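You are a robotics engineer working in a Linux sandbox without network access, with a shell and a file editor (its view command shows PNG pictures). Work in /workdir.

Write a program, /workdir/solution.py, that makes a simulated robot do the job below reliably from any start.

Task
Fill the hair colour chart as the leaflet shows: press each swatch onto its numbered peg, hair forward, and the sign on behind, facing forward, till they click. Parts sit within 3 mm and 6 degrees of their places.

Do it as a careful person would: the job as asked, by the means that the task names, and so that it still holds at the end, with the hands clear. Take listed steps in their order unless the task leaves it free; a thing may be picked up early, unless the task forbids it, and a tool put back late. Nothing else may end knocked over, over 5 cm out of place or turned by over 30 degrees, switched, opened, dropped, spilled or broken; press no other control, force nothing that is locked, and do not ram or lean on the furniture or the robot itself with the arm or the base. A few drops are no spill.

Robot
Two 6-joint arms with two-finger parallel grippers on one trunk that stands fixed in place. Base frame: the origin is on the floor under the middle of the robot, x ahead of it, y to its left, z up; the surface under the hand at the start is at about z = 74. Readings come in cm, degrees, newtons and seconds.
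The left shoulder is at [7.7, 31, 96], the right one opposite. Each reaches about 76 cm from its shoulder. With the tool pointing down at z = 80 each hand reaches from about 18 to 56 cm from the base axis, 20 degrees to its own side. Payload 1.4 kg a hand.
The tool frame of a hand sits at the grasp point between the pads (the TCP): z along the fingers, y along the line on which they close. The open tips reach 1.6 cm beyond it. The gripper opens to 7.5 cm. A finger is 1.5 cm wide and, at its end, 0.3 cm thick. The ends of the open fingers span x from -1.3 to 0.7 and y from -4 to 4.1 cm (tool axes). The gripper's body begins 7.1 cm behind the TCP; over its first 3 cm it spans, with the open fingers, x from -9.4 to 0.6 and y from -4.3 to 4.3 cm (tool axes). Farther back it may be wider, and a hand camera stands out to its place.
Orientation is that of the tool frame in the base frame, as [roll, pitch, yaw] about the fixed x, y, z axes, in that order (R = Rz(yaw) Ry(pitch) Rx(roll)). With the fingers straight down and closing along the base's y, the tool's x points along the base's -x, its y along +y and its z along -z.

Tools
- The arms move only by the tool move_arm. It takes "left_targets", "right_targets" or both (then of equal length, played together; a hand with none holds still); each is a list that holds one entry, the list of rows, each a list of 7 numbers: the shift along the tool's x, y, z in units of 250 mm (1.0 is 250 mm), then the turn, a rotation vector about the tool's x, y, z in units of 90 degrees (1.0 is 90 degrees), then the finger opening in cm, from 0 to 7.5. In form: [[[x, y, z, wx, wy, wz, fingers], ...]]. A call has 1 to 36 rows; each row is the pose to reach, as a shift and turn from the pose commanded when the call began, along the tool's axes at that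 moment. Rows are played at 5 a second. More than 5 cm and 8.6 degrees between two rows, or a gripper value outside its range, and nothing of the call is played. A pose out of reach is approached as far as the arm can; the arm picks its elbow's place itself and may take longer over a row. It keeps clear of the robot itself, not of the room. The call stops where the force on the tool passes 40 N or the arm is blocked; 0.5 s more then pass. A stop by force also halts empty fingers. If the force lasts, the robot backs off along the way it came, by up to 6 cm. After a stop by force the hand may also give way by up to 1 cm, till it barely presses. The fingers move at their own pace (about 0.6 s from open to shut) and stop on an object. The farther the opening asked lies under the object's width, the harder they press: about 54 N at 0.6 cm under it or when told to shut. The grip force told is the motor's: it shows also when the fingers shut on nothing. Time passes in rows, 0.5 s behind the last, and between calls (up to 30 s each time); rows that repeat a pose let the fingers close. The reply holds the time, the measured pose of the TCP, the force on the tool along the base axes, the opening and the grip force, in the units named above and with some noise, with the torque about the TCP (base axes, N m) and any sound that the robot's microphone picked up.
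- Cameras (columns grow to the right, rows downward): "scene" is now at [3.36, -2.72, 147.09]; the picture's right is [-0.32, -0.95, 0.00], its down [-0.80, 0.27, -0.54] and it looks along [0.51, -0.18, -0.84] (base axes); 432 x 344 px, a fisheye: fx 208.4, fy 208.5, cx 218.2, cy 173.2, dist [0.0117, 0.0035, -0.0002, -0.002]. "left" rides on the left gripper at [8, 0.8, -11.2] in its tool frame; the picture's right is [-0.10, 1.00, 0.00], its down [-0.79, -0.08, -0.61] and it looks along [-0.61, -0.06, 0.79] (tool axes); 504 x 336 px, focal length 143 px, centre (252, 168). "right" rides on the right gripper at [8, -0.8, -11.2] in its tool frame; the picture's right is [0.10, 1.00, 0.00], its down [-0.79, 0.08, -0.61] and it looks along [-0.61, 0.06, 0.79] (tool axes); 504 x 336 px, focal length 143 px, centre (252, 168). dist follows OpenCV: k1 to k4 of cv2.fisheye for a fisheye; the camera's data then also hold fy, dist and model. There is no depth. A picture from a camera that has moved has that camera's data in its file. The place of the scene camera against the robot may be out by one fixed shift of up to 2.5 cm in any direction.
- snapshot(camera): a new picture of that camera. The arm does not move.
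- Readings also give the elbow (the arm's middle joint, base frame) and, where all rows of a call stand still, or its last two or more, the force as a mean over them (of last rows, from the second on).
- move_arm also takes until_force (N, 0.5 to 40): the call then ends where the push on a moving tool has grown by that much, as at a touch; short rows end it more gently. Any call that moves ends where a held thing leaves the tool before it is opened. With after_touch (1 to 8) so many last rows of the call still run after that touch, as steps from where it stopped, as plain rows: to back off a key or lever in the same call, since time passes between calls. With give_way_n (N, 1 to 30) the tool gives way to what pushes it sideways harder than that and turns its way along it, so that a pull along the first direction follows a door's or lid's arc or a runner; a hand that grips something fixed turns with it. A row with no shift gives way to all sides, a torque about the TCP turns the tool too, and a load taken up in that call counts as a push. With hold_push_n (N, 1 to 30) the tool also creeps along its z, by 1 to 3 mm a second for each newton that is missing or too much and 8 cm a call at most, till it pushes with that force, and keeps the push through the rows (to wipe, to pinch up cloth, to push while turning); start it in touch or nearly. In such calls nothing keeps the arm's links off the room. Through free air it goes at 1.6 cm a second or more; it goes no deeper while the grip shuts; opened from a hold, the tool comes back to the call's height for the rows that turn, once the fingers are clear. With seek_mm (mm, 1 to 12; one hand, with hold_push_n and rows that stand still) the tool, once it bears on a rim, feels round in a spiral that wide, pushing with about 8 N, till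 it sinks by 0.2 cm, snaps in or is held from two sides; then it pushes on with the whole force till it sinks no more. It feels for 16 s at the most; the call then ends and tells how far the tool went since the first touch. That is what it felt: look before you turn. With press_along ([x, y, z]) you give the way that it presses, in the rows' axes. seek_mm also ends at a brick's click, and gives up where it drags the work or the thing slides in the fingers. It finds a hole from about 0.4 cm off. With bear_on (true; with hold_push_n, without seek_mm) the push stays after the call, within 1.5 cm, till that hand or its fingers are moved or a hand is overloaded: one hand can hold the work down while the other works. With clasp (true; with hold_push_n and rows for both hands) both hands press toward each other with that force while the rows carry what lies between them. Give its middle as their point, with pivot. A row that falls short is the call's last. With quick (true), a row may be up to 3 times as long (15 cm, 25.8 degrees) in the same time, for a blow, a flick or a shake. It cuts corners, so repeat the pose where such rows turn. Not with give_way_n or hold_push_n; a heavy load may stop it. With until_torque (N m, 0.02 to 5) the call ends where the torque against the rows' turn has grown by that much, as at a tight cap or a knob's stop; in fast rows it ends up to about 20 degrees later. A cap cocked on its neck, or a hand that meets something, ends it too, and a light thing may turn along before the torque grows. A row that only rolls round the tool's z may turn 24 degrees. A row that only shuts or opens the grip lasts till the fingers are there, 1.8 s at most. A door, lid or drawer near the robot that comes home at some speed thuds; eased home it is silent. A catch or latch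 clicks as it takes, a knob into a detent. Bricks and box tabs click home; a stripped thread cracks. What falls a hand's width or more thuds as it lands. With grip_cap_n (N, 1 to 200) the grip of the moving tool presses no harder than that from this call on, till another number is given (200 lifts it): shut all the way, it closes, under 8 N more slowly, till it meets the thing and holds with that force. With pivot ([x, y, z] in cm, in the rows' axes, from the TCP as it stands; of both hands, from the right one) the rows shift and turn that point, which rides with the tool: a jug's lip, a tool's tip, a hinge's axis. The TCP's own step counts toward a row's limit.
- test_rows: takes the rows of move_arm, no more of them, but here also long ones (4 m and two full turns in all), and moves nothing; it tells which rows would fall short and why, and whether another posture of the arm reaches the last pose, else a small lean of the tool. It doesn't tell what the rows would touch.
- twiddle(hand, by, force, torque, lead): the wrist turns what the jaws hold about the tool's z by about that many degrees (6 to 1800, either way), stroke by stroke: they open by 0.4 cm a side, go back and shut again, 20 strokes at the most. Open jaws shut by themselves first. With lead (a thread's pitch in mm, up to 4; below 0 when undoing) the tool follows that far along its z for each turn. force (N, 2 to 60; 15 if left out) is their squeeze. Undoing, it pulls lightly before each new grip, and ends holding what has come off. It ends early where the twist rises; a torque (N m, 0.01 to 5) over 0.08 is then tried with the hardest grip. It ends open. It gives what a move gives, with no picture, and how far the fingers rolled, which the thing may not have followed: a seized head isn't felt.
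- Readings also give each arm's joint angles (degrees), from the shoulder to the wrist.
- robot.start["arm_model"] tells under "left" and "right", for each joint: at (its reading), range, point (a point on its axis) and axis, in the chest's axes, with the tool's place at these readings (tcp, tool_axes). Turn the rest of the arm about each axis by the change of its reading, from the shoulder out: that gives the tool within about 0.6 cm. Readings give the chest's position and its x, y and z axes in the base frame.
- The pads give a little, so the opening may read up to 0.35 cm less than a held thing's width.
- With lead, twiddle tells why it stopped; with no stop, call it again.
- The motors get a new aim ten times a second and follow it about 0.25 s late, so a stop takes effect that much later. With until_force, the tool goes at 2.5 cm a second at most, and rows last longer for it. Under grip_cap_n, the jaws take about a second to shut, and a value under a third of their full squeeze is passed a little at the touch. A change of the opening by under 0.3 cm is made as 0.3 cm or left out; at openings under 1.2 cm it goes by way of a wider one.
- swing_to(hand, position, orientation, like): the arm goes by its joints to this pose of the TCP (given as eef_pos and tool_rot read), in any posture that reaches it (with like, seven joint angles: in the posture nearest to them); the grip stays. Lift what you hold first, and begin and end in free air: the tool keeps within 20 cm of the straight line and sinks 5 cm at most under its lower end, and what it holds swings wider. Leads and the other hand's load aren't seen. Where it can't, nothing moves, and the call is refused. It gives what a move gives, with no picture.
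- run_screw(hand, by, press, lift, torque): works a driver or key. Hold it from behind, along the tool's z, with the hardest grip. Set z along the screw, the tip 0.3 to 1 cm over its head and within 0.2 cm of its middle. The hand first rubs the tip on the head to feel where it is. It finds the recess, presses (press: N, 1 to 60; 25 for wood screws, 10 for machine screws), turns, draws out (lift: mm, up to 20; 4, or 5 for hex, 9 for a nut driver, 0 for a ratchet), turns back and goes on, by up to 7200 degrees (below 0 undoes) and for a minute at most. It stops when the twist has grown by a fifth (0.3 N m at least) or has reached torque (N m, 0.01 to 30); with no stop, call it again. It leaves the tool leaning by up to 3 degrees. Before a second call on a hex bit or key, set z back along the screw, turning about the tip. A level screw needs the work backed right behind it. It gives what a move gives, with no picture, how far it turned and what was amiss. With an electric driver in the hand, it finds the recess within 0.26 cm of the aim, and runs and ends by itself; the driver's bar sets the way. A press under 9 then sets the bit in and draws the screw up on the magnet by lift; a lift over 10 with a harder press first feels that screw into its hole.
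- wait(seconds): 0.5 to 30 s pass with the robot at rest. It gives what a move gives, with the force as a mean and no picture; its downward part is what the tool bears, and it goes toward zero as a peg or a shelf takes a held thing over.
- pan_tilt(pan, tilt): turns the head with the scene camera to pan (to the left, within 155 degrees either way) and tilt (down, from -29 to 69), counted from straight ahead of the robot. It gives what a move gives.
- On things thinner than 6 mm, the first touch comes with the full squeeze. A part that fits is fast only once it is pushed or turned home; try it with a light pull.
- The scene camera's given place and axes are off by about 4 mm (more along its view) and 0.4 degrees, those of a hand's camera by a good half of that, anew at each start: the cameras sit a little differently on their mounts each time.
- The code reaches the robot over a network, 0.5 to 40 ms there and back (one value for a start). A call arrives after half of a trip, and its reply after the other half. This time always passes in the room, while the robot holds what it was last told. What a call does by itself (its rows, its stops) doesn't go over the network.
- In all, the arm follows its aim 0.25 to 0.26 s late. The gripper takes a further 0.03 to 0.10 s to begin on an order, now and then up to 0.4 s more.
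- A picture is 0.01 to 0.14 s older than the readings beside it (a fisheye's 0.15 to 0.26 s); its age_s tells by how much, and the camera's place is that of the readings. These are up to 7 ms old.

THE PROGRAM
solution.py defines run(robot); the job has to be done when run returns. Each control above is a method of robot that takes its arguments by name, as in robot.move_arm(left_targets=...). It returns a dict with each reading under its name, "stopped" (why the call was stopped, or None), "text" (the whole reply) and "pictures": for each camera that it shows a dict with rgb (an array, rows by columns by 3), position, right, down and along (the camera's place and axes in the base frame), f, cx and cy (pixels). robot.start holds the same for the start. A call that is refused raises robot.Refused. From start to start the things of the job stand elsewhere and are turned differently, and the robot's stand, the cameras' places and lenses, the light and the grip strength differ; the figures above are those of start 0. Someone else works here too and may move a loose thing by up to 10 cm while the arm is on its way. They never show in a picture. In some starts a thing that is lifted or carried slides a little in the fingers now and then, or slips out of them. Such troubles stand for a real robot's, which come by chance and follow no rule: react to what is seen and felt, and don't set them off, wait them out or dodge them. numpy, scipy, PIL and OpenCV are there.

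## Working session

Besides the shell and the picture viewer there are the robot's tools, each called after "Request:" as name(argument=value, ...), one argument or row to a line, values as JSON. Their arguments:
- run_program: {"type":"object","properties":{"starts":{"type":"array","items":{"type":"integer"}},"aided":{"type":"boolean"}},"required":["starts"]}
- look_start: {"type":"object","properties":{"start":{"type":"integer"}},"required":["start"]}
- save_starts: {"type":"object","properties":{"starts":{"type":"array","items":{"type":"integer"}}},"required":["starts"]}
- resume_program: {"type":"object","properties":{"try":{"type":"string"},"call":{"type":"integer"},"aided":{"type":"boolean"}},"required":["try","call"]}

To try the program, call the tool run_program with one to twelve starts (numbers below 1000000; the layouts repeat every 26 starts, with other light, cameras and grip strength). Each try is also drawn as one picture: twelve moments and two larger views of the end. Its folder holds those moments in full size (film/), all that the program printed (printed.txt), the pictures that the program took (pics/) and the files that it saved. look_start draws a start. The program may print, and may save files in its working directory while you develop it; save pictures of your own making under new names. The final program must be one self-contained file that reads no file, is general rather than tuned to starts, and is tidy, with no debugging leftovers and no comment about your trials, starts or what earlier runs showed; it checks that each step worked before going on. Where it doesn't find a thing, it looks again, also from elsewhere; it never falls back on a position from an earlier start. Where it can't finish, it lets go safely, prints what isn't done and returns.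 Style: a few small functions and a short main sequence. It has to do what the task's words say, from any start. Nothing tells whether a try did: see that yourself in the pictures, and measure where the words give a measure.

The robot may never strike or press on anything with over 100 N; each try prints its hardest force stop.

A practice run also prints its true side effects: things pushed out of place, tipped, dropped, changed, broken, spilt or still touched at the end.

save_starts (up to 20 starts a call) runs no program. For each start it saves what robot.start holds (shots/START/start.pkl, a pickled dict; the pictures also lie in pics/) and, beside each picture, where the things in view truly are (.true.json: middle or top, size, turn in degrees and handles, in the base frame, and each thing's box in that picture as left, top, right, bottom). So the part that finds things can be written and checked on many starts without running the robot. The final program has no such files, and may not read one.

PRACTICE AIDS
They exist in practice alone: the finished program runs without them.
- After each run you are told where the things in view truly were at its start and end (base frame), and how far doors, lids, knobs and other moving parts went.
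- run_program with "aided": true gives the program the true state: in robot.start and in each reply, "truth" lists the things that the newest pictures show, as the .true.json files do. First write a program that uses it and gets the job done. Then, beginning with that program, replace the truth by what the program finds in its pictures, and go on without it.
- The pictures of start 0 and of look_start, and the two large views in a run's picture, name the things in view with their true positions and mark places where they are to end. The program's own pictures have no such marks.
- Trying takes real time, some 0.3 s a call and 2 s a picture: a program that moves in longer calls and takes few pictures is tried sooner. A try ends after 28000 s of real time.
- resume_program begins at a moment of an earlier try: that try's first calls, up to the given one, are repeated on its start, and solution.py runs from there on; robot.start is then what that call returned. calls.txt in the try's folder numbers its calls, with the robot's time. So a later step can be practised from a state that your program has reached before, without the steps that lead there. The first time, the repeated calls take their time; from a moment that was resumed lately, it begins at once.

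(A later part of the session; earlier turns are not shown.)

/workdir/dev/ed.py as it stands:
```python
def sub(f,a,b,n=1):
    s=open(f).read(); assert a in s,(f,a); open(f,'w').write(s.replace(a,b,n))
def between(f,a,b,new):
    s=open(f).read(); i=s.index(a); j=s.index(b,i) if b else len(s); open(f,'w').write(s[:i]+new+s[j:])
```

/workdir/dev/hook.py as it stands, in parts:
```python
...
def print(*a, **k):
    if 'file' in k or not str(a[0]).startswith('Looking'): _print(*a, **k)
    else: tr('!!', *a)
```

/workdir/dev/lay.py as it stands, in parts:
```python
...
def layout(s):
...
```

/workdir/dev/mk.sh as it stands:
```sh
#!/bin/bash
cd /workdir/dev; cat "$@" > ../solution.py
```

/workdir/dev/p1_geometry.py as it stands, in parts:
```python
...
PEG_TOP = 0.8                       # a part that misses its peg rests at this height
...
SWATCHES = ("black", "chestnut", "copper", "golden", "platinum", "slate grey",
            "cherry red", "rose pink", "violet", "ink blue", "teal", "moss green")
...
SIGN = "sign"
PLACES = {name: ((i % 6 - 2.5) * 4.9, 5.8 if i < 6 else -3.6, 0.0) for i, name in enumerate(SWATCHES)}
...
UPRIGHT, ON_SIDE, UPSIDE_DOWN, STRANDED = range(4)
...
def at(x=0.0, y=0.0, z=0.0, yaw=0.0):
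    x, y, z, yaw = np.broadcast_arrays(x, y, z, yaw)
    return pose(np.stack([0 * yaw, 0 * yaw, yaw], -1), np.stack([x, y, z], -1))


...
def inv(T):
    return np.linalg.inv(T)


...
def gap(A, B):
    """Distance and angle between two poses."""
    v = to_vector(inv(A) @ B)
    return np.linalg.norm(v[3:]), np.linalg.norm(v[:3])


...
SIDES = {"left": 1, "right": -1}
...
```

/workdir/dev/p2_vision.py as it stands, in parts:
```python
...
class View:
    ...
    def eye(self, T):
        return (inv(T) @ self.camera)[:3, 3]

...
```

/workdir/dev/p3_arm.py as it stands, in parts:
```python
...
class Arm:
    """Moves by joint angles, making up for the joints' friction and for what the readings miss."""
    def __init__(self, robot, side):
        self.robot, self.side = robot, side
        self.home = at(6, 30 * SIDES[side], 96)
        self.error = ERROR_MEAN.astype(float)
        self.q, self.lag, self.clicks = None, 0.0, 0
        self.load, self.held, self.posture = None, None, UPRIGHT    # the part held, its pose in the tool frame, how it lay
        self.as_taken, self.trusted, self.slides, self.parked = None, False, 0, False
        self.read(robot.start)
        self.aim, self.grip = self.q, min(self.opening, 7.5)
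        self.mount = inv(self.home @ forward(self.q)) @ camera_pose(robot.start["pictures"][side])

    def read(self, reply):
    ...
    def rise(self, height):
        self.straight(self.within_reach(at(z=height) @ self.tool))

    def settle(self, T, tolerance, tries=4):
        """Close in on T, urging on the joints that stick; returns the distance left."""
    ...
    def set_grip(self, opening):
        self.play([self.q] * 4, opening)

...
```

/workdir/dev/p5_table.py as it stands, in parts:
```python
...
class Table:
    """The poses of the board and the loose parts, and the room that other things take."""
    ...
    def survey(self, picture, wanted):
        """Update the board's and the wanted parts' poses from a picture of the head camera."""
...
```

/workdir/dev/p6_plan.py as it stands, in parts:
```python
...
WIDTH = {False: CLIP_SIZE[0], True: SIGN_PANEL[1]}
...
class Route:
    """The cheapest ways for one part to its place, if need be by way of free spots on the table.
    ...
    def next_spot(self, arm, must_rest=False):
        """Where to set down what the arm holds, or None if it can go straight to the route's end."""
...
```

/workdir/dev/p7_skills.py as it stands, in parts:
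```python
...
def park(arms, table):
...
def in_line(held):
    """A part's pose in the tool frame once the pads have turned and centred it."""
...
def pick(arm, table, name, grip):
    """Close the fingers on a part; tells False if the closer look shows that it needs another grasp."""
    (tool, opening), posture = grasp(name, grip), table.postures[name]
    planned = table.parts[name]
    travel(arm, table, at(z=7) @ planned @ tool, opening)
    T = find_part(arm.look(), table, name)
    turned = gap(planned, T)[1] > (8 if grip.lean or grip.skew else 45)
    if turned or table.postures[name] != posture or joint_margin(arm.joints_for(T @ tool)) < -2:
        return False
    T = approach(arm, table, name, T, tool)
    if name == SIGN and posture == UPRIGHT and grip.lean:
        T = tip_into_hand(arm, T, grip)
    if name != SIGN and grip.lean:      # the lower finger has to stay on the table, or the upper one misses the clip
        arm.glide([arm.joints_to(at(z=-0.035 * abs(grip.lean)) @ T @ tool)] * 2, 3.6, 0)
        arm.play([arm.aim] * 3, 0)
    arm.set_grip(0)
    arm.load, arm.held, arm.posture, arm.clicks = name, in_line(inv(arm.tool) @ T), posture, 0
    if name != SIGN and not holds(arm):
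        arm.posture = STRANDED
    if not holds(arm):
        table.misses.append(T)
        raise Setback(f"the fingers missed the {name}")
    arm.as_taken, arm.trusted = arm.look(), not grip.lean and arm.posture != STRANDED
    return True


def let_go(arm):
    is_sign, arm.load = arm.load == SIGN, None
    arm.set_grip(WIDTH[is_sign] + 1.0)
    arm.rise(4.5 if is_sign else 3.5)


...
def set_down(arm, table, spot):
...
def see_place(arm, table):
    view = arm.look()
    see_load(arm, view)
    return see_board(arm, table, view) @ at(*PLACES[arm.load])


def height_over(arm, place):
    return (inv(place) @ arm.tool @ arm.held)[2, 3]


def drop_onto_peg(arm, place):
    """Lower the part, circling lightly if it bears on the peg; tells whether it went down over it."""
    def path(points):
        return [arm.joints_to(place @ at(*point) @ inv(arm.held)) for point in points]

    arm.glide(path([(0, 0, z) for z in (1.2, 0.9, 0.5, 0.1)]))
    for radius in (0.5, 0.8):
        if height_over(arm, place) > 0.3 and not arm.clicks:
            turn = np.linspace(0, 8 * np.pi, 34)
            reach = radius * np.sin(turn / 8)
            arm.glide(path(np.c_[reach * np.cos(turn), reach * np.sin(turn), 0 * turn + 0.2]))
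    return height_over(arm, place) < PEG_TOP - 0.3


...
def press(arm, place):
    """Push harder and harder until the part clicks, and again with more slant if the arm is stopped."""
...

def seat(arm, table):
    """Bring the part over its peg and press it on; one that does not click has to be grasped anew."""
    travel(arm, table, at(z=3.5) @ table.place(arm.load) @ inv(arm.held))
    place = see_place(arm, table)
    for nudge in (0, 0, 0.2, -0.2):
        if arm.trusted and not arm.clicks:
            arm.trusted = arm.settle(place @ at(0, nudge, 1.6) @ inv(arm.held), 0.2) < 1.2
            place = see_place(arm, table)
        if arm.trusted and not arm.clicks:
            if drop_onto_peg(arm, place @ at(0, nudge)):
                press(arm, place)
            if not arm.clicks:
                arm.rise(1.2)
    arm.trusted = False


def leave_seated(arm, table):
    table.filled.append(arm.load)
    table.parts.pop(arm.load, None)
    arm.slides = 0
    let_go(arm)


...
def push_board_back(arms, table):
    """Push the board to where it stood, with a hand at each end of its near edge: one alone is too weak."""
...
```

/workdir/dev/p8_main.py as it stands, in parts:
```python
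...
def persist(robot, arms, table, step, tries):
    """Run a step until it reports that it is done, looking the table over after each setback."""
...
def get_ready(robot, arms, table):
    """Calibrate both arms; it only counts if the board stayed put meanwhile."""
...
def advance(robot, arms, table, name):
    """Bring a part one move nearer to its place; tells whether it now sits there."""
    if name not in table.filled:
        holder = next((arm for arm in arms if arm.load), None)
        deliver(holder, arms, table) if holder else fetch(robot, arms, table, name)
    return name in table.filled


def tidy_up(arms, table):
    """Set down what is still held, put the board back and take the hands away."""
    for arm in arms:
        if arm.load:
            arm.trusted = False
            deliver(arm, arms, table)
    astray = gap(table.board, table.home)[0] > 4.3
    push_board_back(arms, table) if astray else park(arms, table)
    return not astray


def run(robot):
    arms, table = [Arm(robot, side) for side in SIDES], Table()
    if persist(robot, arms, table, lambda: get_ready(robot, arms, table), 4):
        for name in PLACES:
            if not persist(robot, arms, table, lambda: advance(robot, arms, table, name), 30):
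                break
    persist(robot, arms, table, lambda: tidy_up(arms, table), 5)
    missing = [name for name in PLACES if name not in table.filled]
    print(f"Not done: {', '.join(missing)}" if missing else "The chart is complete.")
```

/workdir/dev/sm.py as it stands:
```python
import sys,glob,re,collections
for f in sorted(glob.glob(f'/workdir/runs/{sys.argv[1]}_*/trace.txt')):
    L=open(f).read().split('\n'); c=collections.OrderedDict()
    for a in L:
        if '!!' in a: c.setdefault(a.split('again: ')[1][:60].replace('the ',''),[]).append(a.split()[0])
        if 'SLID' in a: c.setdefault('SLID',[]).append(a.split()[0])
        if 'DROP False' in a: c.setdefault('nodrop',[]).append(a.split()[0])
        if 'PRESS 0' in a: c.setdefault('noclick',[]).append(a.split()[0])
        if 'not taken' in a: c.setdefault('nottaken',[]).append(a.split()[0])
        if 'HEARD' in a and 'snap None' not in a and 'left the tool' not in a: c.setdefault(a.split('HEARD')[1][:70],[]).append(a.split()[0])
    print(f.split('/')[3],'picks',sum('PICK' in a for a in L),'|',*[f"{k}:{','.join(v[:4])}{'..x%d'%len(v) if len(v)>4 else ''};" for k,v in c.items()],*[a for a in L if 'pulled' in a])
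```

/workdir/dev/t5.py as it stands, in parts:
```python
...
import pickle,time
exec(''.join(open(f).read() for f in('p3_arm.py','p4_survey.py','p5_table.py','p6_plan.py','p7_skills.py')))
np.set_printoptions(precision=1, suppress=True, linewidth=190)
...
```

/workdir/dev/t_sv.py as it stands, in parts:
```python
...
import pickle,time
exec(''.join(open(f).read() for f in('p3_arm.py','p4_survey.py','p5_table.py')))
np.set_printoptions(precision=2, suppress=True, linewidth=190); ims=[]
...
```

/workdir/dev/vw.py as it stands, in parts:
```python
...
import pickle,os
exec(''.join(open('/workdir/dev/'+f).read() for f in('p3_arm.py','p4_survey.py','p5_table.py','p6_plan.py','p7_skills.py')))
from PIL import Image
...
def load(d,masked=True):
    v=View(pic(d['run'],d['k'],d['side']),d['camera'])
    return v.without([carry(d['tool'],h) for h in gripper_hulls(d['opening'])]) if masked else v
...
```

```bash
cd /workdir/runs; python - <<'E'
import glob,re,numpy as np,collections
rows=[]
for f in sorted(glob.glob('0[23][0-9]_*/trace.txt')):
    if f[:3] in('031',): continue
    L=open(f).read().split('\n'); k=0
    for i,l in enumerate(L):
        if 'SEAT' in l: name=l.split('SEAT ')[1]; k=0
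        if ' place ' in l:
            v=[np.array(x.split(),float) for x in re.findall(r'\[([^\]]*)\]',l)]; share=float(l.split('share ')[1][:4])
            err=v[1][:3]-v[0][3:] if len(v)>1 else np.zeros(3)
        m=re.search(r'DROP (\w+) calls (\d+) \[(.*)\]',l)
        if m:
            p=next((x for x in L[i+1:i+6] if 'PRESS' in x or ' place ' in x),'')
            rows.append((name=='sign',m[1],int(m[2]),'click' if 'PRESS 1' in p or 'PRESS 2' in p else 'no',np.array(m[3].split(),float),err,share,k,f[:11],l.split()[0])); k+=1
c=collections.Counter((r[0],r[1],r[2],r[3]) for r in rows); print(sorted(c.items()))
np.set_printoptions(precision=2,suppress=True,linewidth=200)
for res in('click','no'):
  R=[r for r in rows if not r[0] and r[1]=='True' and r[3]==res]
  print(res,'|y| pct',np.percentile([abs(r[4][4]) for r in R],[5,25,50,75,95,100]),'z',np.percentile([r[4][5] for r in R],[5,25,50,75,95,100]))
for r in rows:
    if r[1]=='True' and (r[3]=='no' or abs(r[4][4])>.45): print(r[0],r[2],r[3],r[4][3:],'err',r[5],r[6],r[7:])
E=np.array([r[5] for r in rows if r[7]==0 and not r[0]]); print('first-try err mean',E.mean(0),'sd',E.std(0),len(E))
E

```

```text
[((False, 'False', 3, 'no'), 134), ((False, 'True', 1, 'click'), 217), ((False, 'True', 1, 'no'), 11), ((False, 'True', 2, 'click'), 24), ((False, 'True', 3, 'click'), 30), ((False, 'True', 3, 'no'), 7), ((True, 'False', 3, 'no'), 4), ((True, 'True', 1, 'click'), 12), ((True, 'True', 2, 'click'), 6), ((True, 'True', 3, 'click'), 1)]
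click |y| pct [0.   0.02 0.04 0.08 0.16 0.27] z [0.01 0.07 0.12 0.2  0.38 0.49]
no |y| pct [0.02 0.06 0.15 0.6  0.82 0.88] z [-0.1  -0.03  0.06  0.32  0.37  0.43]
False 1 no [-0.04  0.18  0.08] err [0.12 0.65 0.45] 0.99 (0, '020_start3/', '178')
False 1 no [-0.14  0.15  0.04] err [0.08 0.61 0.48] 0.99 (1, '020_start3/', '191')
False 1 no [-0.21  0.1   0.09] err [0.09 0.63 0.54] 0.99 (2, '020_start3/', '204')
False 1 no [-0.17  0.18  0.02] err [0.06 0.56 0.52] 1.0 (3, '020_start3/', '217')
False 3 no [0.12 0.02 0.07] err [ 0.1  -0.62  1.74] 0.93 (0, '028_start18', '520')
False 1 no [0.16 0.02 0.02] err [ 0.08 -0.63  1.77] 0.94 (1, '028_start18', '533')
False 1 no [ 0.24 -0.05 -0.04] err [ 0.06 -0.65  1.78] 0.94 (2, '028_start18', '546')
False 1 no [ 0.17  0.01 -0.05] err [ 0.1  -0.65  1.76] 0.93 (3, '028_start18', '559')
False 1 no [ 0.12 -0.11  0.05] err [ 0.02 -0.84  1.13] 0.98 (0, '028_start18', '1644')
False 1 no [ 0.05 -0.14 -0.17] err [ 0.01 -0.72  1.49] 0.97 (1, '028_start18', '1657')
False 1 no [ 0.15 -0.11 -0.09] err [ 0.01 -0.73  1.45] 0.98 (2, '028_start18', '1671')
False 1 no [ 0.18 -0.02 -0.08] err [-0.01 -0.74  1.48] 0.97 (3, '028_start18', '1684')
False 3 no [ 0.22 -0.68  0.34] err [ 0.04 -0.5  -0.08] 0.7 (0, '030_start18', '343')
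False 3 no [ 0.29 -0.64  0.34] err [ 0.11 -0.46 -0.13] 0.7 (1, '030_start18', '358')
False 3 no [ 0.13 -0.79  0.33] err [ 0.13 -0.44 -0.07] 0.7 (2, '030_start18', '373')
False 3 no [ 0.11 -0.48  0.29] err [ 0.1  -0.39 -0.07] 0.69 (3, '030_start18', '388')
False 3 no [-0.29 -0.81  0.43] err [-0.08 -0.22 -0.13] 0.98 (0, '030_start19', '492')
False 3 no [-0.17 -0.88  0.36] err [-0.1  -0.11 -0.26] 0.98 (1, '030_start19', '507')
first-try err mean [ 0.02 -0.07 -0.03] sd [0.07 0.8  0.22] 300
```

```bash
cd /workdir/runs; python - <<'E'
import glob,re,numpy as np,collections
np.set_printoptions(precision=2,suppress=True,linewidth=200)
for f in sorted(glob.glob('020_*/trace.txt')+glob.glob('023_*/trace.txt')+glob.glob('030_*/trace.txt')):
    if f.startswith('023_start9'): continue
    L=open(f).read().split('\n'); seq=None
    def flush():
        if seq and 'F' in seq[1]: print(f[:11],*seq)
    for i,l in enumerate(L):
        if 'PICK' in l: g=l.split('(')[1][:-1].replace(' ','')
        if 'SEAT' in l: flush(); seq=[l.replace('SEAT ','')[:12]+' '+g,'']
        if ' place ' in l:
            v=[np.array(x.split(),float) for x in re.findall(r'\[([^\]]*)\]',l)]; share=l.split('share ')[1].split()[0]
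            err=v[1][:3]-v[0][3:]; tilt=l.split('tilt')[1]
        m=re.search(r'DROP (\w+) calls (\d+) \[(.*)\]',l)
        if m:
            if not seq[1]: seq+=[err,share,tilt,'end',np.array(m[3].split(),float)[3:]]
            seq[1]+=m[1][0]
    flush()
E
```

```text
020_start2/ 458 ink blue 0,0,35,0,0 FFFT [-0.01  0.11 -0.09] 0.94/160  1 end [-0.44  0.6   0.81]
020_start3/ 244 black 0,180,5,0,0 FT [ 0.06  0.22 -0.84] 0.99/392  14 end [-0.01  0.48  1.1 ]
020_start3/ 285 chestnut 0,0,30,0,0 FFFT [ 0.11  0.41 -0.13] 0.98/242  0 end [0.32 0.54 0.88]
020_start3/ 784 sign 0,0,0,0,0 FFFF [ 2.44  0.01 -0.19] 0.99/84  2 end [0.54 0.04 0.96]
020_start6/ 148 black 0,0,5,0,-20 FFFF [-0.01  0.21 -0.16] 0.99/319  0 end [0.06 0.28 0.85]
020_start6/ 304 golden 0,0,25,0,0 FFFT [ 0.03  0.22 -0.14] 0.98/221  1 end [-0.37  0.42  0.92]
020_start8/ 385 rose pin 0,0,5,16,0 FFFT [0.09 0.15 0.19] 1.00/235  3 end [0.14 0.15 0.66]
023_start17 276 slate gr 0,0,40,0,0 FFFF [ 0.    0.39 -0.86] 0.82/96  14 end [0.68 0.58 1.72]
023_start17 426 rose pin 0,180,5,0,0 FT [ 0.06 -0.05 -0.32] 1.00/223  4 end [ 0.01 -0.05  0.51]
030_start13 190 golden 0,0,15,0,0,0 FT [ 0.06  0.03 -0.18] 0.98/214  0 end [-0.23  0.26  0.85]
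030_start13 226 platinum 0,0,30,0,0,0 FT [0.12 0.27 0.02] 0.94/164  0 end [0.19 0.35 0.75]
030_start18 571 ink blue 0,180,5,0,0,0 FFT [-0.01 -0.16 -0.33] 0.94/159  0 end [-0.15 -0.1   1.09]
030_start19 195 copper 0,0,25,0,0,0 FFFT [ 0.08  0.2  -0.15] 0.95/270  1 end [-0.29  0.34  0.92]
030_start19 261 golden 0,180,5,0,0,0 FFT [-0.02  0.1  -0.37] 0.98/262  5 end [-0.06 -0.09  0.52]
030_start19 387 cherry r 0,0,40,0,0,0 FT [-0.1  0.2  0. ] 0.94/227  1 end [-0.25  0.17  0.77]Traceback (most recent call last):
  File "<stdin>", line 13, in <module>
IndexError: list index out of range
```

```bash
cd /workdir/dev; cat > /tmp/e.py <<'E'
import sys; sys.path.insert(0,'/workdir/dev')
from ed import *
sub('p7_skills.py','''    return height_over(arm, place) < PEG_TOP - 0.3
''','''    _, ahead, height = (inv(place) @ arm.tool @ arm.held)[:3, 3]
    return height < PEG_TOP - 0.3 and abs(ahead) < 0.45      # farther off, it has gone down beside the peg
''')
between('p7_skills.py','''    for nudge in (0, 0, 0.2, -0.2):''','def leave_seated','''    for nudge in (0, 0, 0.2, -0.2):
        if arm.trusted:
            arm.trusted = arm.settle(place @ at(0, nudge, 1.6) @ inv(arm.held), 0.2) < 1.2
            place = see_place(arm, table)
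        if not arm.trusted:
            break
        if drop_onto_peg(arm, place @ at(0, nudge)) or arm.clicks:
            press(arm, place)
            break
        arm.rise(1.2)
    arm.trusted = False
    leave_seated(arm, table) if arm.clicks else arm.rise(1.2)


''')
sub('p8_main.py','''        seat(arm, table)
        if arm.clicks:
            leave_seated(arm, table)
''','''        seat(arm, table)
''')
sub('p7_skills.py','''    is_sign, arm.load = arm.load == SIGN, None
    arm.set_grip(WIDTH[is_sign] + 1.0)
    arm.rise(4.5 if is_sign else 3.5)''','''    is_sign, arm.load = arm.load == SIGN, None
    arm.set_grip(arm.opening + 1.1)
    arm.rise(4.5 if is_sign else 3.5)''')
sub('p7_skills.py','''    arm.load, arm.held, arm.posture, arm.clicks = name, in_line(inv(arm.tool) @ T), posture, 0
''','''    arm.load, arm.held, arm.source, arm.posture, arm.clicks = name, in_line(inv(arm.tool) @ T), T, posture, 0
''')
sub('p3_arm.py','''        self.load, self.held, self.posture = None, None, UPRIGHT    # the part held, its pose in the tool frame, how it lay
        self.as_taken, self.trusted, self.slides, self.parked = None, False, 0, False
''','''        self.load, self.held = None, None               # the part held and its pose in the tool frame
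        self.source, self.posture = None, UPRIGHT       # where and how it lay
        self.as_taken, self.trusted, self.slides, self.parked = None, False, 0, False
''')
between('p8_main.py','def tidy_up',None,'''def tidy_up(arms, table):
    """Set down what is still held, put the board back and take the hands away; tells whether all that is done."""
    for arm in arms:
        if arm.load == SIGN and arm.posture != UPRIGHT:
            set_down(arm, table, arm.source)
        elif arm.load:
            set_down(arm, table, Route(arms, table, arm.load).next_spot(arm, must_rest=True))
    astray = gap(table.board, table.home)[0] > 4.3
    push_board_back(arms, table) if astray else park(arms, table)
    return not astray


def run(robot):
    arms, table = [Arm(robot, side) for side in SIDES], Table()
    if persist(robot, arms, table, lambda: get_ready(robot, arms, table), 4):
        for name in PLACES:
            if not persist(robot, arms, table, lambda: advance(robot, arms, table, name), 30):
                break
    tidy = persist(robot, arms, table, lambda: tidy_up(arms, table), 5)
    undone = [name for name in PLACES if name not in table.filled] + ["putting the board back"] * (not tidy)
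    print(f"Not done: {', '.join(undone)}" if undone else "The chart is complete.")
''')
E
python /tmp/e.py; cat t18.py; cat t_sv.py
```

```text
"""head survey of all scene pictures of runs against the truth of the next hand view"""
from vw import *
import glob,collections
tot=collections.Counter()
for f in sorted(sum((glob.glob(f'/workdir/runs/{a}/views.pkl') for a in sys.argv[1:]),[])):
    run=f.split('/')[3]; V=views(run); tb=Table(); last=None
    ks=sorted(int(os.path.basename(x).split('_')[0]) for x in glob.glob(f'/workdir/runs/{run}/pics/*_scene.png'))[1:]
    for k in ks:
        nxt=[d for d in V if d['k']>k]
        if not nxt or nxt[0]['load'] or nxt[0] is last: continue
        d=last=nxt[0]; tb.filled=d['filled']; tb.parts={}
        if tb.filled: tb.board=d['board']
        wanted=[n for n in SWATCHES if n not in tb.filled]
        try: tb.survey(pic(run,k,'scene'),wanted+[SIGN])
        except Setback as e: print(run,k,e); continue
        W=tpose(d,'board')@inv(tb.board); out=[]
        for n in wanted:
            t=tthing(d,n); c=np.array(t['centre']); up=c[2]>75.6
            if n not in tb.parts: r='missing'
            else:
                T=W@tb.parts[n]; e=np.linalg.norm(carry(T,(0,-3.2,0))[:2]-c[:2]); a=abs((yaw_of(T)-t['yaw']+90)%180-90)
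                r='ok' if e<2 and (a<25 or t['tilt']>45) else 'wrong'
            tot[up,r]+=1
            if r!='ok': out.append(f"{n}{'^' if up else ''} {r}"+(f' {e:.0f}' if r=='wrong' else '')+(f" t{t['tilt']}" if t['tilt'] else ''))
        if out and (run[:3]!='027' or d['name'] and any(o.startswith(d['name']) for o in out)): print(run,d['n'],d['name'],out)
print(tot)
from lay import *
import pickle,time
exec(''.join(open(f).read() for f in('p3_arm.py','p4_survey.py','p5_table.py')))
np.set_printoptions(precision=2, suppress=True, linewidth=190); ims=[]
for s in map(int,sys.argv[1:]):
    pic=pickle.load(open(f'../shots/{s}/start.pkl','rb'))['pictures']['scene']; L=layout(s); t=time.time(); tb=Table(); tb.survey(pic,list(PLACES))
    W=L['board']@inv(tb.board); bad=[(n,np.round(gap(W@tb.parts[n],L[n])).tolist()) if n in tb.parts else n for n in PLACES if n not in tb.parts or not np.less(gap(W@tb.parts[n],L[n]),(1,15)).all()]
    print(s,round(time.time()-t,1),bad)
    im=from_above(pic,0).rgb.astype(np.uint8); h=tb.heights(); im[cv2.Canny(np.uint8(h>74.5)*255,50,100)>0]=(255,255,0); im[tb.foreign]//=2; ims.append(im[...,::-1])
cv2.imwrite('/tmp/a.png',np.vstack([np.hstack(ims[i:i+3]) for i in range(0,9,3)]))
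```

Request:
save_starts(
  starts=[520,521,522,523,524,525,526,527,528,529,530,531,532,533,534,535,536,537,538,539],
)

```text
shots/520: start.pkl, pics/000_scene.true.json, pics/000_right.true.json, pics/000_left.true.json
shots/521: start.pkl, pics/000_scene.true.json, pics/000_right.true.json, pics/000_left.true.json
shots/522: start.pkl, pics/000_scene.true.json, pics/000_right.true.json, pics/000_left.true.json
shots/523: start.pkl, pics/000_scene.true.json, pics/000_right.true.json, pics/000_left.true.json
shots/524: start.pkl, pics/000_scene.true.json, pics/000_right.true.json, pics/000_left.true.json
shots/525: start.pkl, pics/000_scene.true.json, pics/000_right.true.json, pics/000_left.true.json
shots/526: start.pkl, pics/000_scene.true.json, pics/000_right.true.json, pics/000_left.true.json
shots/527: start.pkl, pics/000_scene.true.json, pics/000_right.true.json, pics/000_left.true.json
shots/528: start.pkl, pics/000_scene.true.json, pics/000_right.true.json, pics/000_left.true.json
shots/529: start.pkl, pics/000_scene.true.json, pics/000_right.true.json, pics/000_left.true.json
shots/530: start.pkl, pics/000_scene.true.json, pics/000_right.true.json, pics/000_left.true.json
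shots/531: start.pkl, pics/000_scene.true.json, pics/000_right.true.json, pics/000_left.true.json
shots/532: start.pkl, pics/000_scene.true.json, pics/000_right.true.json, pics/000_left.true.json
shots/533: start.pkl, pics/000_scene.true.json, pics/000_right.true.json, pics/000_left.true.json
shots/534: start.pkl, pics/000_scene.true.json, pics/000_right.true.json, pics/000_left.true.json
shots/535: start.pkl, pics/000_scene.true.json, pics/000_right.true.json, pics/000_left.true.json
shots/536: start.pkl, pics/000_scene.true.json, pics/000_right.true.json, pics/000_left.true.json
shots/537: start.pkl, pics/000_scene.true.json, pics/000_right.true.json, pics/000_left.true.json
shots/538: start.pkl, pics/000_scene.true.json, pics/000_right.true.json, pics/000_left.true.json
shots/539: start.pkl, pics/000_scene.true.json, pics/000_right.true.json, pics/000_left.true.json
```

Request:
save_starts(
  starts=[540,541,542,543,544,545,546,547,548,549,550,551,552,553,554,555,556,557,558,559],
)

```text
shots/540: start.pkl, pics/000_scene.true.json, pics/000_right.true.json, pics/000_left.true.json
shots/541: start.pkl, pics/000_scene.true.json, pics/000_right.true.json, pics/000_left.true.json
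shots/542: start.pkl, pics/000_scene.true.json, pics/000_right.true.json, pics/000_left.true.json
shots/543: start.pkl, pics/000_scene.true.json, pics/000_right.true.json, pics/000_left.true.json
shots/544: start.pkl, pics/000_scene.true.json, pics/000_right.true.json, pics/000_left.true.json
shots/545: start.pkl, pics/000_scene.true.json, pics/000_right.true.json, pics/000_left.true.json
shots/546: start.pkl, pics/000_scene.true.json, pics/000_right.true.json, pics/000_left.true.json
shots/547: start.pkl, pics/000_scene.true.json, pics/000_right.true.json, pics/000_left.true.json
shots/548: start.pkl, pics/000_scene.true.json, pics/000_right.true.json, pics/000_left.true.json
shots/549: start.pkl, pics/000_scene.true.json, pics/000_right.true.json, pics/000_left.true.json
shots/550: start.pkl, pics/000_scene.true.json, pics/000_right.true.json, pics/000_left.true.json
shots/551: start.pkl, pics/000_scene.true.json, pics/000_right.true.json, pics/000_left.true.json
shots/552: start.pkl, pics/000_scene.true.json, pics/000_right.true.json, pics/000_left.true.json
shots/553: start.pkl, pics/000_scene.true.json, pics/000_right.true.json, pics/000_left.true.json
shots/554: start.pkl, pics/000_scene.true.json, pics/000_right.true.json, pics/000_left.true.json
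shots/555: start.pkl, pics/000_scene.true.json, pics/000_right.true.json, pics/000_left.true.json
shots/556: start.pkl, pics/000_scene.true.json, pics/000_right.true.json, pics/000_left.true.json
shots/557: start.pkl, pics/000_scene.true.json, pics/000_right.true.json, pics/000_left.true.json
shots/558: start.pkl, pics/000_scene.true.json, pics/000_right.true.json, pics/000_left.true.json
shots/559: start.pkl, pics/000_scene.true.json, pics/000_right.true.json, pics/000_left.true.json
```

```bash
cd /workdir/dev; cat > t25.py <<'E'
from lay import *
import pickle,time
exec(''.join(open(f).read() for f in('p3_arm.py','p4_survey.py','p5_table.py')))
for s in range(int(sys.argv[1]),int(sys.argv[2])):
    st=pickle.load(open(f'../shots/{s}/start.pkl','rb')); pic=st['pictures']['scene']; L=layout(s); tb=Table()
    seen=[t['name'] for t in json.load(open(f'../shots/{s}/pics/000_scene.true.json'))['things']]
    try: tb.survey(pic,list(PLACES))
    except Setback as e: print(s,e); continue
    W=L['board']@inv(tb.board); bad=[]
    for n in PLACES:
        if not any(n in x for x in seen): continue
        if n not in tb.parts: bad.append(n+' missing'); continue
        d,a=gap(W@tb.parts[n],L[n])
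        if n==SIGN and s%26==7: bad.append(f'sign posture {tb.postures[n]}')
        elif d>2 or a>28 or tb.postures[n]: bad.append(f'{n} {d:.0f} {a:.0f} p{tb.postures[n]} is {min(SWATCHES,key=lambda m:gap(W@tb.parts[n],L[m])[0] if m in L else 99)}')
    if bad or gap(W,np.eye(4))[1]>3: print(s,s%26,np.round(gap(L['board'],tb.board)),bad,'hands',np.round(st['left_eef_pos']),np.round(st['right_eef_pos']))
E
(python t25.py 520 540 > /tmp/o1 & python t25.py 540 560 > /tmp/o2; wait); cat /tmp/o1 /tmp/o2
```

```text
520 0 [0. 1.] ['black 22 106 p0 is platinum', 'platinum missing', 'cherry red missing', 'teal 9 142 p0 is teal'] hands [31. 12. 99.] [ 25. -48. 102.]
522 2 [1. 0.] ['black 20 26 p0 is platinum', 'platinum missing', 'cherry red missing'] hands [ 30.  15. 101.] [ 27. -46. 101.]
524 4 [1. 0.] ['platinum missing', 'cherry red missing', 'rose pink missing'] hands [31. 12. 96.] [ 27. -46.  96.]
526 6 [1. 0.] ['black 23 144 p0 is platinum', 'copper missing', 'platinum missing', 'cherry red missing'] hands [ 31.  13. 100.] [ 26. -46.  99.]
527 7 [1. 0.] ['chestnut missing', 'golden missing', 'ink blue missing', 'sign posture 0'] hands [27. 46. 99.] [ 31. -13. 100.]
528 8 [0. 1.] ['black 21 1 p0 is copper', 'platinum missing', 'slate grey 1 46 p0 is slate grey', 'cherry red missing'] hands [30. 14. 96.] [ 31. -54.  96.]
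530 10 [1. 0.] ['black 11 14 p0 is cherry red', 'platinum missing'] hands [ 33.  22. 100.] [ 29. -41.  96.]
532 12 [1. 0.] ['black 19 19 p0 is platinum', 'platinum missing', 'cherry red missing'] hands [35. 19. 96.] [ 28. -44.  96.]
533 13 [1. 0.] ['slate grey 26 149 p0 is moss green', 'violet missing', 'ink blue missing', 'sign 18 89 p0 is moss green'] hands [26. 46. 96.] [ 29. -16. 101.]
534 14 [1. 1.] ['black 16 21 p0 is platinum', 'chestnut 34 119 p0 is cherry red', 'platinum missing', 'slate grey 38 81 p0 is moss green', 'cherry red missing', 'rose pink missing', 'ink blue missing', 'sign 40 88 p0 is cherry red'] hands [32. 11. 96.] [ 36. -17.  96.]
535 15 [0. 0.] ['black 21 15 p0 is platinum', 'platinum missing', 'slate grey 1 29 p0 is slate grey', 'cherry red missing'] hands [34. 20. 96.] [ 28. -44.  96.]
536 16 [1. 0.] ['black 17 138 p0 is cherry red', 'chestnut 30 141 p0 is slate grey', 'golden missing', 'ink blue missing', 'sign 22 96 p0 is moss green'] hands [35. 18. 96.] [ 30. -13. 100.]
537 17 [1. 1.] ['black 17 122 p0 is rose pink', 'platinum missing', 'cherry red missing', 'rose pink missing'] hands [31. 12. 96.] [ 27. -46.  96.]
539 19 [1. 0.] ['black 14 79 p0 is rose pink', 'copper missing', 'platinum missing', 'slate grey 50 169 p0 is rose pink', 'cherry red missing'] hands [31. 11. 96.] [ 26. -47. 102.]
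541 21 [1. 0.] ['black 15 51 p0 is teal', 'copper missing', 'cherry red missing', 'rose pink 19 151 p0 is black'] hands [ 29.  17. 100.] [ 27. -45. 102.]
542 22 [1. 0.] ['black 16 76 p0 is rose pink', 'cherry red missing', 'teal missing'] hands [35. 18. 96.] [ 26. -46.  96.]
544 24 [1. 0.] ['black 12 153 p0 is platinum', 'platinum missing'] hands [35. 18. 96.] [ 27. -45. 100.]
545 25 [1. 0.] ['chestnut 3 29 p0 is chestnut', 'violet missing', 'ink blue missing', 'sign 20 93 p0 is chestnut'] hands [26. 47. 96.] [ 31. -12.  99.]
546 0 [0. 1.] ['chestnut 0 56 p0 is chestnut', 'slate grey 29 113 p0 is moss green', 'violet missing', 'ink blue missing', 'sign 25 88 p0 is moss green'] hands [ 28.  44. 100.] [ 29. -16. 100.]
550 4 [1. 0.] ['black 23 176 p0 is rose pink', 'platinum missing'] hands [35. 19. 96.] [ 27. -46.  96.]
553 7 [1. 1.] ['chestnut missing', 'ink blue missing', 'sign posture 0'] hands [27. 46. 96.] [ 31. -13. 101.]
554 the board is not in sight
555 9 [1. 0.] ['chestnut missing', 'slate grey 14 32 p0 is chestnut', 'ink blue missing', 'sign 11 122 p0 is chestnut'] hands [ 28.  44. 101.] [ 35. -18.  96.]
558 the board is not in sight
```

```bash
cd /workdir/dev; python - <<'E'
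import cv2,numpy as np
cv2.imwrite('/tmp/a.png',np.hstack([cv2.imread(f'../shots/{s}/pics/000_scene.png') for s in (554,558)]))
E
```

```text
(no output)
```

View /tmp/a.png

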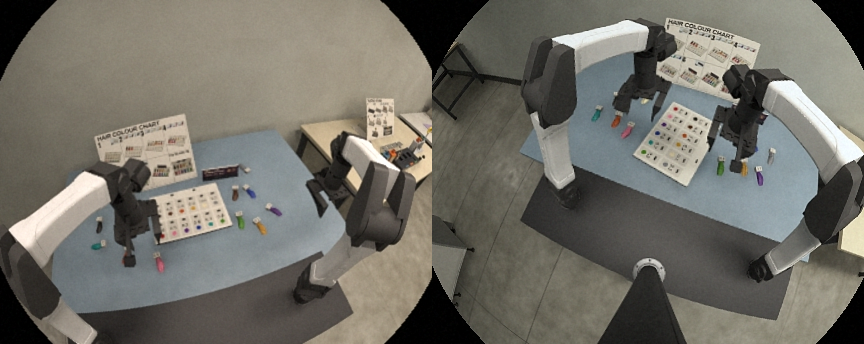

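```bash
cd /workdir/dev; ./mk.sh p[1-8]_*.py hook.py; python -c "import ast;ast.parse(open('/workdir/solution.py').read())"; mkdir -p bak3; cp p[1-8]_*.py bak3/
```

```text
(no output)
```

Request:
run_program(
  starts=[20,21,22,23,24,25],
  aided=true,
)

```text
start 20: the program ran to its end; ended at 865 s after 589 calls; force stops 0; side effects: none; picture: runs/034_start20/film.png
truly, at the start (base frame, cm): colour chart board middle [48.9, 9.3, 75.1], turned -88.0 degrees; rose pink hair swatch middle [43.9, 32.5, 74.9], turned -79.0 degrees; copper hair swatch middle [47.1, 39.0, 74.9], turned -91.0 degrees; teal hair swatch middle [46.1, 45.3, 74.9], turned -89.0 degrees; platinum hair swatch middle [60.6, 31.1, 74.9], turned -77.0 degrees; cherry red hair swatch middle [59.7, 37.5, 74.9], turned -81.0 degrees; black hair swatch middle [64.7, 48.4, 74.9], turned 48.0 degrees; moss green hair swatch middle [39.9, -10.8, 74.9], turned -70.0 degrees; golden hair swatch middle [44.6, -17.3, 74.9], turned -102.0 degrees; violet hair swatch middle [39.6, -24.4, 74.9], turned -59.0 degrees; chestnut hair swatch middle [52.7, -10.6, 74.9], turned -80.0 degrees; ink blue hair swatch middle [55.8, -17.0, 74.9], turned -89.0 degrees; slate grey hair swatch middle [63.5, -28.1, 74.9], turned 110.0 degrees; hair colour sign middle [72.9, -17.7, 77.4], turned -94.0 degrees
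truly, at the end (base frame, cm): colour chart board middle [46.6, 9.3, 75.1], turned -87.0 degrees; rose pink hair swatch middle [39.8, 16.3, 76.3], turned -87.0 degrees; copper hair swatch middle [49.4, 11.9, 76.3], turned -88.0 degrees; teal hair swatch middle [40.5, 1.6, 76.3], turned -87.0 degrees; platinum hair swatch middle [49.9, 2.1, 76.3], turned -87.0 degrees; cherry red hair swatch middle [39.6, 21.2, 76.3], turned -87.0 degrees; black hair swatch middle [48.9, 21.7, 76.3], turned -88.0 degrees; moss green hair swatch middle [40.8, -3.2, 76.3], turned -88.0 degrees; golden hair swatch middle [49.7, 6.9, 76.3], turned -86.0 degrees; violet hair swatch middle [40.0, 11.4, 76.3], turned -87.0 degrees; chestnut hair swatch middle [49.2, 16.7, 76.3], turned -86.0 degrees; ink blue hair swatch middle [40.3, 6.5, 76.3], turned -87.0 degrees; slate grey hair swatch middle [50.2, -2.9, 76.3], turned -86.0 degrees; hair colour sign middle [56.5, 9.8, 78.8], turned -87.0 degrees
The chart is complete.

start 21: the program ran to its end; ended at 1142 s after 754 calls; force stops 0; side effects: none; picture: runs/034_start21/film.png
truly, at the start (base frame, cm): colour chart board middle [53.2, 4.1, 75.1], turned 19.0 degrees; rose pink hair swatch middle [52.0, 27.8, 74.9], turned 87.0 degrees; copper hair swatch middle [51.9, 32.8, 74.9], turned -90.0 degrees; teal hair swatch middle [39.0, 34.2, 74.9], turned -71.0 degrees; platinum hair swatch middle [67.3, 24.3, 74.9], turned -100.0 degrees; cherry red hair swatch middle [63.2, 33.3, 74.9], turned -88.0 degrees; black hair swatch middle [52.5, 44.3, 74.9], turned -69.0 degrees; moss green hair swatch middle [51.6, -17.2, 74.9], turned -91.0 degrees; golden hair swatch middle [45.7, -22.5, 74.9], turned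 -104.0 degrees; violet hair swatch middle [48.1, -31.3, 74.9], turned -62.0 degrees; chestnut hair swatch middle [61.1, -15.7, 74.9], turned -92.0 degrees; ink blue hair swatch middle [62.6, -22.4, 74.9], turned 67.0 degrees; slate grey hair swatch middle [57.8, -32.5, 74.9], turned -72.0 degrees; hair colour sign middle [77.5, -14.1, 77.4], turned -105.0 degrees
truly, at the end (base frame, cm): colour chart board middle [50.9, 6.4, 75.1], turned 24.0 degrees; rose pink hair swatch middle [47.0, -2.5, 76.3], turned 25.0 degrees; copper hair swatch middle [47.5, 8.1, 76.3], turned 24.0 degrees; teal hair swatch middle [60.3, 3.5, 76.3], turned 24.0 degrees; platinum hair swatch middle [56.4, 12.1, 76.3], turned 24.0 degrees; cherry red hair swatch middle [42.4, -4.6, 76.3], turned 23.0 degrees; black hair swatch middle [38.5, 4.0, 76.3], turned 24.0 degrees; moss green hair swatch middle [64.8, 5.6, 76.3], turned 25.0 degrees; golden hair swatch middle [51.9, 10.1, 76.3], turned 23.0 degrees; violet hair swatch middle [51.4, -0.5, 76.3], turned 25.0 degrees; chestnut hair swatch middle [43.0, 6.0, 76.3], turned 24.0 degrees; ink blue hair swatch middle [55.9, 1.5, 76.3], turned 25.0 degrees; slate grey hair swatch middle [60.9, 14.2, 76.3], turned 25.0 degrees; hair colour sign middle [46.8, 15.4, 78.8], turned 24.0 degrees
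The chart is complete.

start 22: the program ran to its end; ended at 965 s after 649 calls; force stops 0; side effects: none; picture: runs/034_start22/film.png
truly, at the start (base frame, cm): colour chart board middle [48.9, -1.1, 75.1], turned -90.0 degrees; rose pink hair swatch middle [52.1, 19.7, 74.9], turned -70.0 degrees; copper hair swatch middle [41.0, 25.2, 74.9], turned -100.0 degrees; teal hair swatch middle [46.7, 37.0, 74.9], turned -104.0 degrees; platinum hair swatch middle [68.6, 19.2, 74.9], turned -88.0 degrees; cherry red hair swatch middle [54.2, 29.4, 74.9], turned -116.0 degrees; black hair swatch middle [60.4, 37.8, 74.9], turned -174.0 degrees; moss green hair swatch middle [50.9, -21.1, 74.9], turned -72.0 degrees; golden hair swatch middle [40.2, -23.3, 74.9], turned -93.0 degrees; violet hair swatch middle [43.2, -33.1, 74.9], turned -53.0 degrees; chestnut hair swatch middle [60.4, -23.1, 74.9], turned -94.0 degrees; ink blue hair swatch middle [61.0, -29.5, 74.9], turned -96.0 degrees; slate grey hair swatch middle [54.0, -39.2, 74.9], turned -60.0 degrees; hair colour sign middle [69.2, -14.4, 77.4], turned -94.0 degrees
truly, at the end (base frame, cm): colour chart board middle [49.6, -2.5, 75.1], turned -91.0 degrees; rose pink hair swatch middle [43.4, 4.9, 76.3], turned -90.0 degrees; copper hair swatch middle [52.6, -0.2, 76.3], turned -91.0 degrees; teal hair swatch middle [43.0, -9.8, 76.3], turned -92.0 degrees; platinum hair swatch middle [52.4, -9.9, 76.3], turned -92.0 degrees; cherry red hair swatch middle [43.5, 9.8, 76.3], turned -91.0 degrees; black hair swatch middle [52.9, 9.6, 76.3], turned -92.0 degrees; moss green hair swatch middle [42.9, -14.7, 76.3], turned -90.0 degrees; golden hair swatch middle [52.5,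 -5.1, 76.3], turned -91.0 degrees; violet hair swatch middle [43.2, 0.0, 76.3], turned -91.0 degrees; chestnut hair swatch middle [52.8, 4.7, 76.3], turned -92.0 degrees; ink blue hair swatch middle [43.1, -4.9, 76.3], turned -91.0 degrees; slate grey hair swatch middle [52.3, -14.9, 76.3], turned -91.0 degrees; hair colour sign middle [59.5, -2.8, 78.8], turned -91.0 degrees
The chart is complete.

start 23: the program ran to its end; ended at 1001 s after 643 calls; force stops 0; side effects: none; picture: runs/034_start23/film.png
truly, at the start (base frame, cm): colour chart board middle [44.8, 13.3, 75.1], turned -7.0 degrees; rose pink hair swatch middle [41.7, 31.3, 74.9], turned -71.0 degrees; copper hair swatch middle [44.7, 37.4, 74.9], turned -86.0 degrees; teal hair swatch middle [40.0, 45.3, 74.9], turned -79.0 degrees; platinum hair swatch middle [58.9, 31.6, 74.9], turned -115.0 degrees; cherry red hair swatch middle [56.3, 38.5, 74.9], turned -83.0 degrees; black hair swatch middle [62.6, 46.2, 74.9], turned -110.0 degrees; moss green hair swatch middle [48.4, -7.0, 74.9], turned 177.0 degrees; golden hair swatch middle [37.2, -18.2, 74.9], turned -90.0 degrees; violet hair swatch middle [46.6, -16.7, 74.9], turned -113.0 degrees; chestnut hair swatch middle [61.9, -12.7, 74.9], turned -97.0 degrees; ink blue hair swatch middle [60.9, -17.9, 74.9], turned -85.0 degrees; slate grey hair swatch middle [49.0, -29.2, 74.9], turned 12.0 degrees; hair colour sign middle [71.9, -17.3, 77.4], turned -108.0 degrees
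truly, at the end (base frame, cm): colour chart board middle [41.5, 13.1, 75.1], turned -8.0 degrees; rose pink hair swatch middle [33.4, 7.8, 76.3], turned -8.0 degrees; copper hair swatch middle [39.5, 16.4, 76.3], turned -8.0 degrees; teal hair swatch middle [47.9, 5.8, 76.3], turned -8.0 degrees; platinum hair swatch middle [49.2, 15.1, 76.3], turned -9.0 degrees; cherry red hair swatch middle [28.5, 8.5, 76.3], turned -9.0 degrees; black hair swatch middle [29.7, 17.8, 76.3], turned -9.0 degrees; moss green hair swatch middle [52.8, 5.1, 76.3], turned -9.0 degrees; golden hair swatch middle [44.4, 15.8, 76.3], turned -7.0 degrees; violet hair swatch middle [38.2, 7.1, 76.3], turned -9.0 degrees; chestnut hair swatch middle [34.6, 17.1, 76.3], turned -8.0 degrees; ink blue hair swatch middle [43.0, 6.5, 76.3], turned -9.0 degrees; slate grey hair swatch middle [54.1, 14.4, 76.3], turned -7.0 degrees; hair colour sign middle [42.9, 23.0, 78.8], turned -8.0 degrees
The chart is complete.

start 24: the program ran to its end; ended at 943 s after 640 calls; force stops 0; side effects: none; picture: runs/034_start24/film.png
truly, at the start (base frame, cm): colour chart board middle [40.6, 0.8, 75.1], turned -168.0 degrees; rose pink hair swatch middle [45.8, 23.1, 74.9], turned -98.0 degrees; copper hair swatch middle [46.1, 29.1, 74.9], turned -100.0 degrees; teal hair swatch middle [36.7, 35.4, 74.9], turned 63.0 degrees; platinum hair swatch middle [57.7, 21.0, 74.9], turned -92.0 degrees; cherry red hair swatch middle [56.4, 27.2, 74.9], turned -79.0 degrees; black hair swatch middle [55.7, 34.8, 74.9], turned 117.0 degrees; moss green hair swatch middle [46.3, -20.0, 74.9], turned -102.0 degrees; golden hair swatch middle [45.9, -28.5, 74.9], turned -101.0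 degrees; violet hair swatch middle [34.9, -26.7, 74.9], turned -148.0 degrees; chestnut hair swatch middle [59.3, -21.1, 74.9], turned -101.0 degrees; ink blue hair swatch middle [60.3, -28.6, 74.9], turned -81.0 degrees; slate grey hair swatch middle [63.4, -36.0, 74.9], turned -121.0 degrees; hair colour sign middle [73.3, -26.8, 77.4], turned -80.0 degrees
truly, at the end (base frame, cm): colour chart board middle [40.6, 0.8, 75.1], turned -168.0 degrees; rose pink hair swatch middle [46.4, 8.6, 76.3], turned -168.0 degrees; copper hair swatch middle [43.6, -1.6, 76.3], turned -167.0 degrees; teal hair swatch middle [32.0, 5.4, 76.3], turned -168.0 degrees; platinum hair swatch middle [34.1, -3.8, 76.3], turned -167.0 degrees; cherry red hair swatch middle [51.2, 9.7, 76.3], turned -167.0 degrees; black hair swatch middle [53.2, 0.5, 76.3], turned -167.0 degrees; moss green hair swatch middle [27.2, 4.4, 76.3], turned -167.0 degrees; golden hair swatch middle [38.8, -2.7, 76.3], turned -167.0 degrees; violet hair swatch middle [41.7, 7.6, 76.3], turned -169.0 degrees; chestnut hair swatch middle [48.4, -0.6, 76.3], turned -167.0 degrees; ink blue hair swatch middle [36.8, 6.5, 76.3], turned -167.0 degrees; slate grey hair swatch middle [29.2, -4.8, 76.3], turned -166.0 degrees; hair colour sign middle [42.8, -8.9, 78.8], turned -168.0 degrees
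The chart is complete.

start 25: the program ran to its end; ended at 1091 s after 680 calls; force stops 0; side effects: none; picture: runs/034_start25/film.png
truly, at the start (base frame, cm): colour chart board middle [46.7, 0.0, 75.1], turned -18.0 degrees; rose pink hair swatch middle [40.1, 22.6, 74.9], turned -95.0 degrees; copper hair swatch middle [46.7, 27.9, 74.9], turned -90.0 degrees; teal hair swatch middle [36.3, 34.8, 74.9], turned -51.0 degrees; platinum hair swatch middle [61.3, 21.6, 74.9], turned -100.0 degrees; cherry red hair swatch middle [60.3, 28.6, 74.9], turned -85.0 degrees; black hair swatch middle [59.5, 35.5, 74.9], turned -68.0 degrees; moss green hair swatch middle [40.4, -20.3, 74.9], turned -87.0 degrees; golden hair swatch middle [33.9, -26.7, 74.9], turned -89.0 degrees; violet hair swatch middle [45.4, -29.4, 74.9], turned 60.0 degrees; chestnut hair swatch middle [52.2, -21.6, 74.9], turned -91.0 degrees; ink blue hair swatch middle [55.0, -28.3, 74.9], turned -81.0 degrees; slate grey hair swatch middle [57.1, -36.5, 74.9], turned -72.0 degrees; hair colour sign middle [65.6, -28.3, 77.4], turned -86.0 degrees
truly, at the end (base frame, cm): colour chart board middle [46.3, -2.5, 75.1], turned -19.0 degrees; rose pink hair swatch middle [37.3, -6.3, 76.3], turned -19.0 degrees; copper hair swatch middle [45.0, 1.1, 76.3], turned -18.0 degrees; teal hair swatch middle [51.3, -11.0, 76.3], turned -18.0 degrees; platinum hair swatch middle [54.2, -2.1, 76.3], turned -19.0 degrees; cherry red hair swatch middle [32.6, -4.7, 76.3], turned -19.0 degrees; black hair swatch middle [35.6, 4.2, 76.3], turned -20.0 degrees; moss green hair swatch middle [55.9, -12.5, 76.3], turned -19.0 degrees; golden hair swatch middle [49.5, -0.5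, 76.3], turned -20.0 degrees; violet hair swatch middle [42.0, -7.9, 76.3], turned -18.0 degrees; chestnut hair swatch middle [40.3, 2.6, 76.3], turned -19.0 degrees; ink blue hair swatch middle [46.6, -9.4, 76.3], turned -19.0 degrees; slate grey hair swatch middle [58.9, -3.6, 76.3], turned -19.0 degrees; hair colour sign middle [49.5, 6.8, 78.8], turned -18.0 degrees
The chart is complete.
```

```bash
cd /workdir/dev; python sm.py 034; ./mk.sh p[1-8]_*.py; cat mk.sh; python - <<'E'
import ast,re,collections
src=open('/workdir/solution.py').read(); t=ast.parse(src)
names=set()
for n in ast.walk(t):
    if isinstance(n,(ast.FunctionDef,ast.ClassDef)): names.add(n.name)
    if isinstance(n,ast.Name) and isinstance(n.ctx,ast.Store): names.add(n.id)
    if isinstance(n,ast.Attribute) and isinstance(n.ctx,ast.Store): names.add(n.attr)
    if isinstance(n,ast.alias): names.add(n.asname or n.name)
print('once:',[n for n in names if len(re.findall(r'\b'+n+r'\b',src))<2])
for f in ast.walk(t):
    if isinstance(f,ast.FunctionDef):
        used={n.id for n in ast.walk(f) if isinstance(n,ast.Name) and isinstance(n.ctx,ast.Load)}
        st={n.id for n in ast.walk(f) if isinstance(n,ast.Name) and isinstance(n.ctx,ast.Store)}|{a.arg for a in f.args.args}
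        u=st-used-{'_','self'}
        if u: print(f.name,u)
L=src.split('\n'); print(len(L),collections.Counter(min(len(l)//10*10,150) for l in L if len(l)>=100))
print(sorted(((f.end_lineno-f.lineno+1,f.name) for f in ast.walk(t) if isinstance(f,ast.FunctionDef)),reverse=True)[:12])
E
ls ../runs/034_start22/ ../runs/034_start22/film | head -30
```

```text
034_start20 picks 19 | nottaken:109; 81 BOARD pulled [-0.  0.] 0 [-2.  0.]
034_start21 picks 22 | board is out of reach:702;  pop None:737; 81 BOARD pulled [0. 0.] 0 [-10.  -1.] 702 BOARD pulled [-10.1  -0.9] 3 709 BOARD pulled [-9.6 -2.1] 2
034_start22 picks 17 | nodrop:241,248,255; 80 BOARD pulled [-0. -0.] 0 [-4. -1.] 610 BOARD pulled [-4.4 -1.1] -1
034_start23 picks 19 | nodrop:146,186,193,201; 81 BOARD pulled [0. 0.] 0 [-3.  0.]
034_start24 picks 23 | nottaken:454; left arm was stopped: stopped in row 6 (left hand): :470; right arm was stopped: stopped in row 3 (right hand): th:603;
034_start25 picks 19 | nodrop:180,187,195; 80 BOARD pulled [-0. -0.] 0 [-5. -1.] 642 BOARD pulled [-5.1 -1.1] 0
#!/bin/bash
cd /workdir/dev; cat "$@" > ../solution.py
once: ['linear_sum_assignment']
1517 Counter({100: 83, 110: 46, 120: 29, 130: 12, 140: 2})
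[(24, 'pick'), (22, 'find_swatch'), (20, 'push_board_back'), (19, 'pull_board'), (18, 'board_edges'), (17, 'travel'), (17, 'survey'), (17, 'inverse'), (17, 'fit'), (17, 'calibrate'), (16, 'see_load'), (16, 'seat')]
../runs/034_start22/:
calls.txt
film
film.png
log.pkl
pics
printed.txt
solution.py
trace.txt
views.pkl

../runs/034_start22/film:
00_0s.png
01_31s.png
02_77s.png
03_118s.png
04_171s.png
05_226s.png
06_353s.png
07_498s.png
08_618s.png
09_723s.png
10_895s.png
11_965s.png
```

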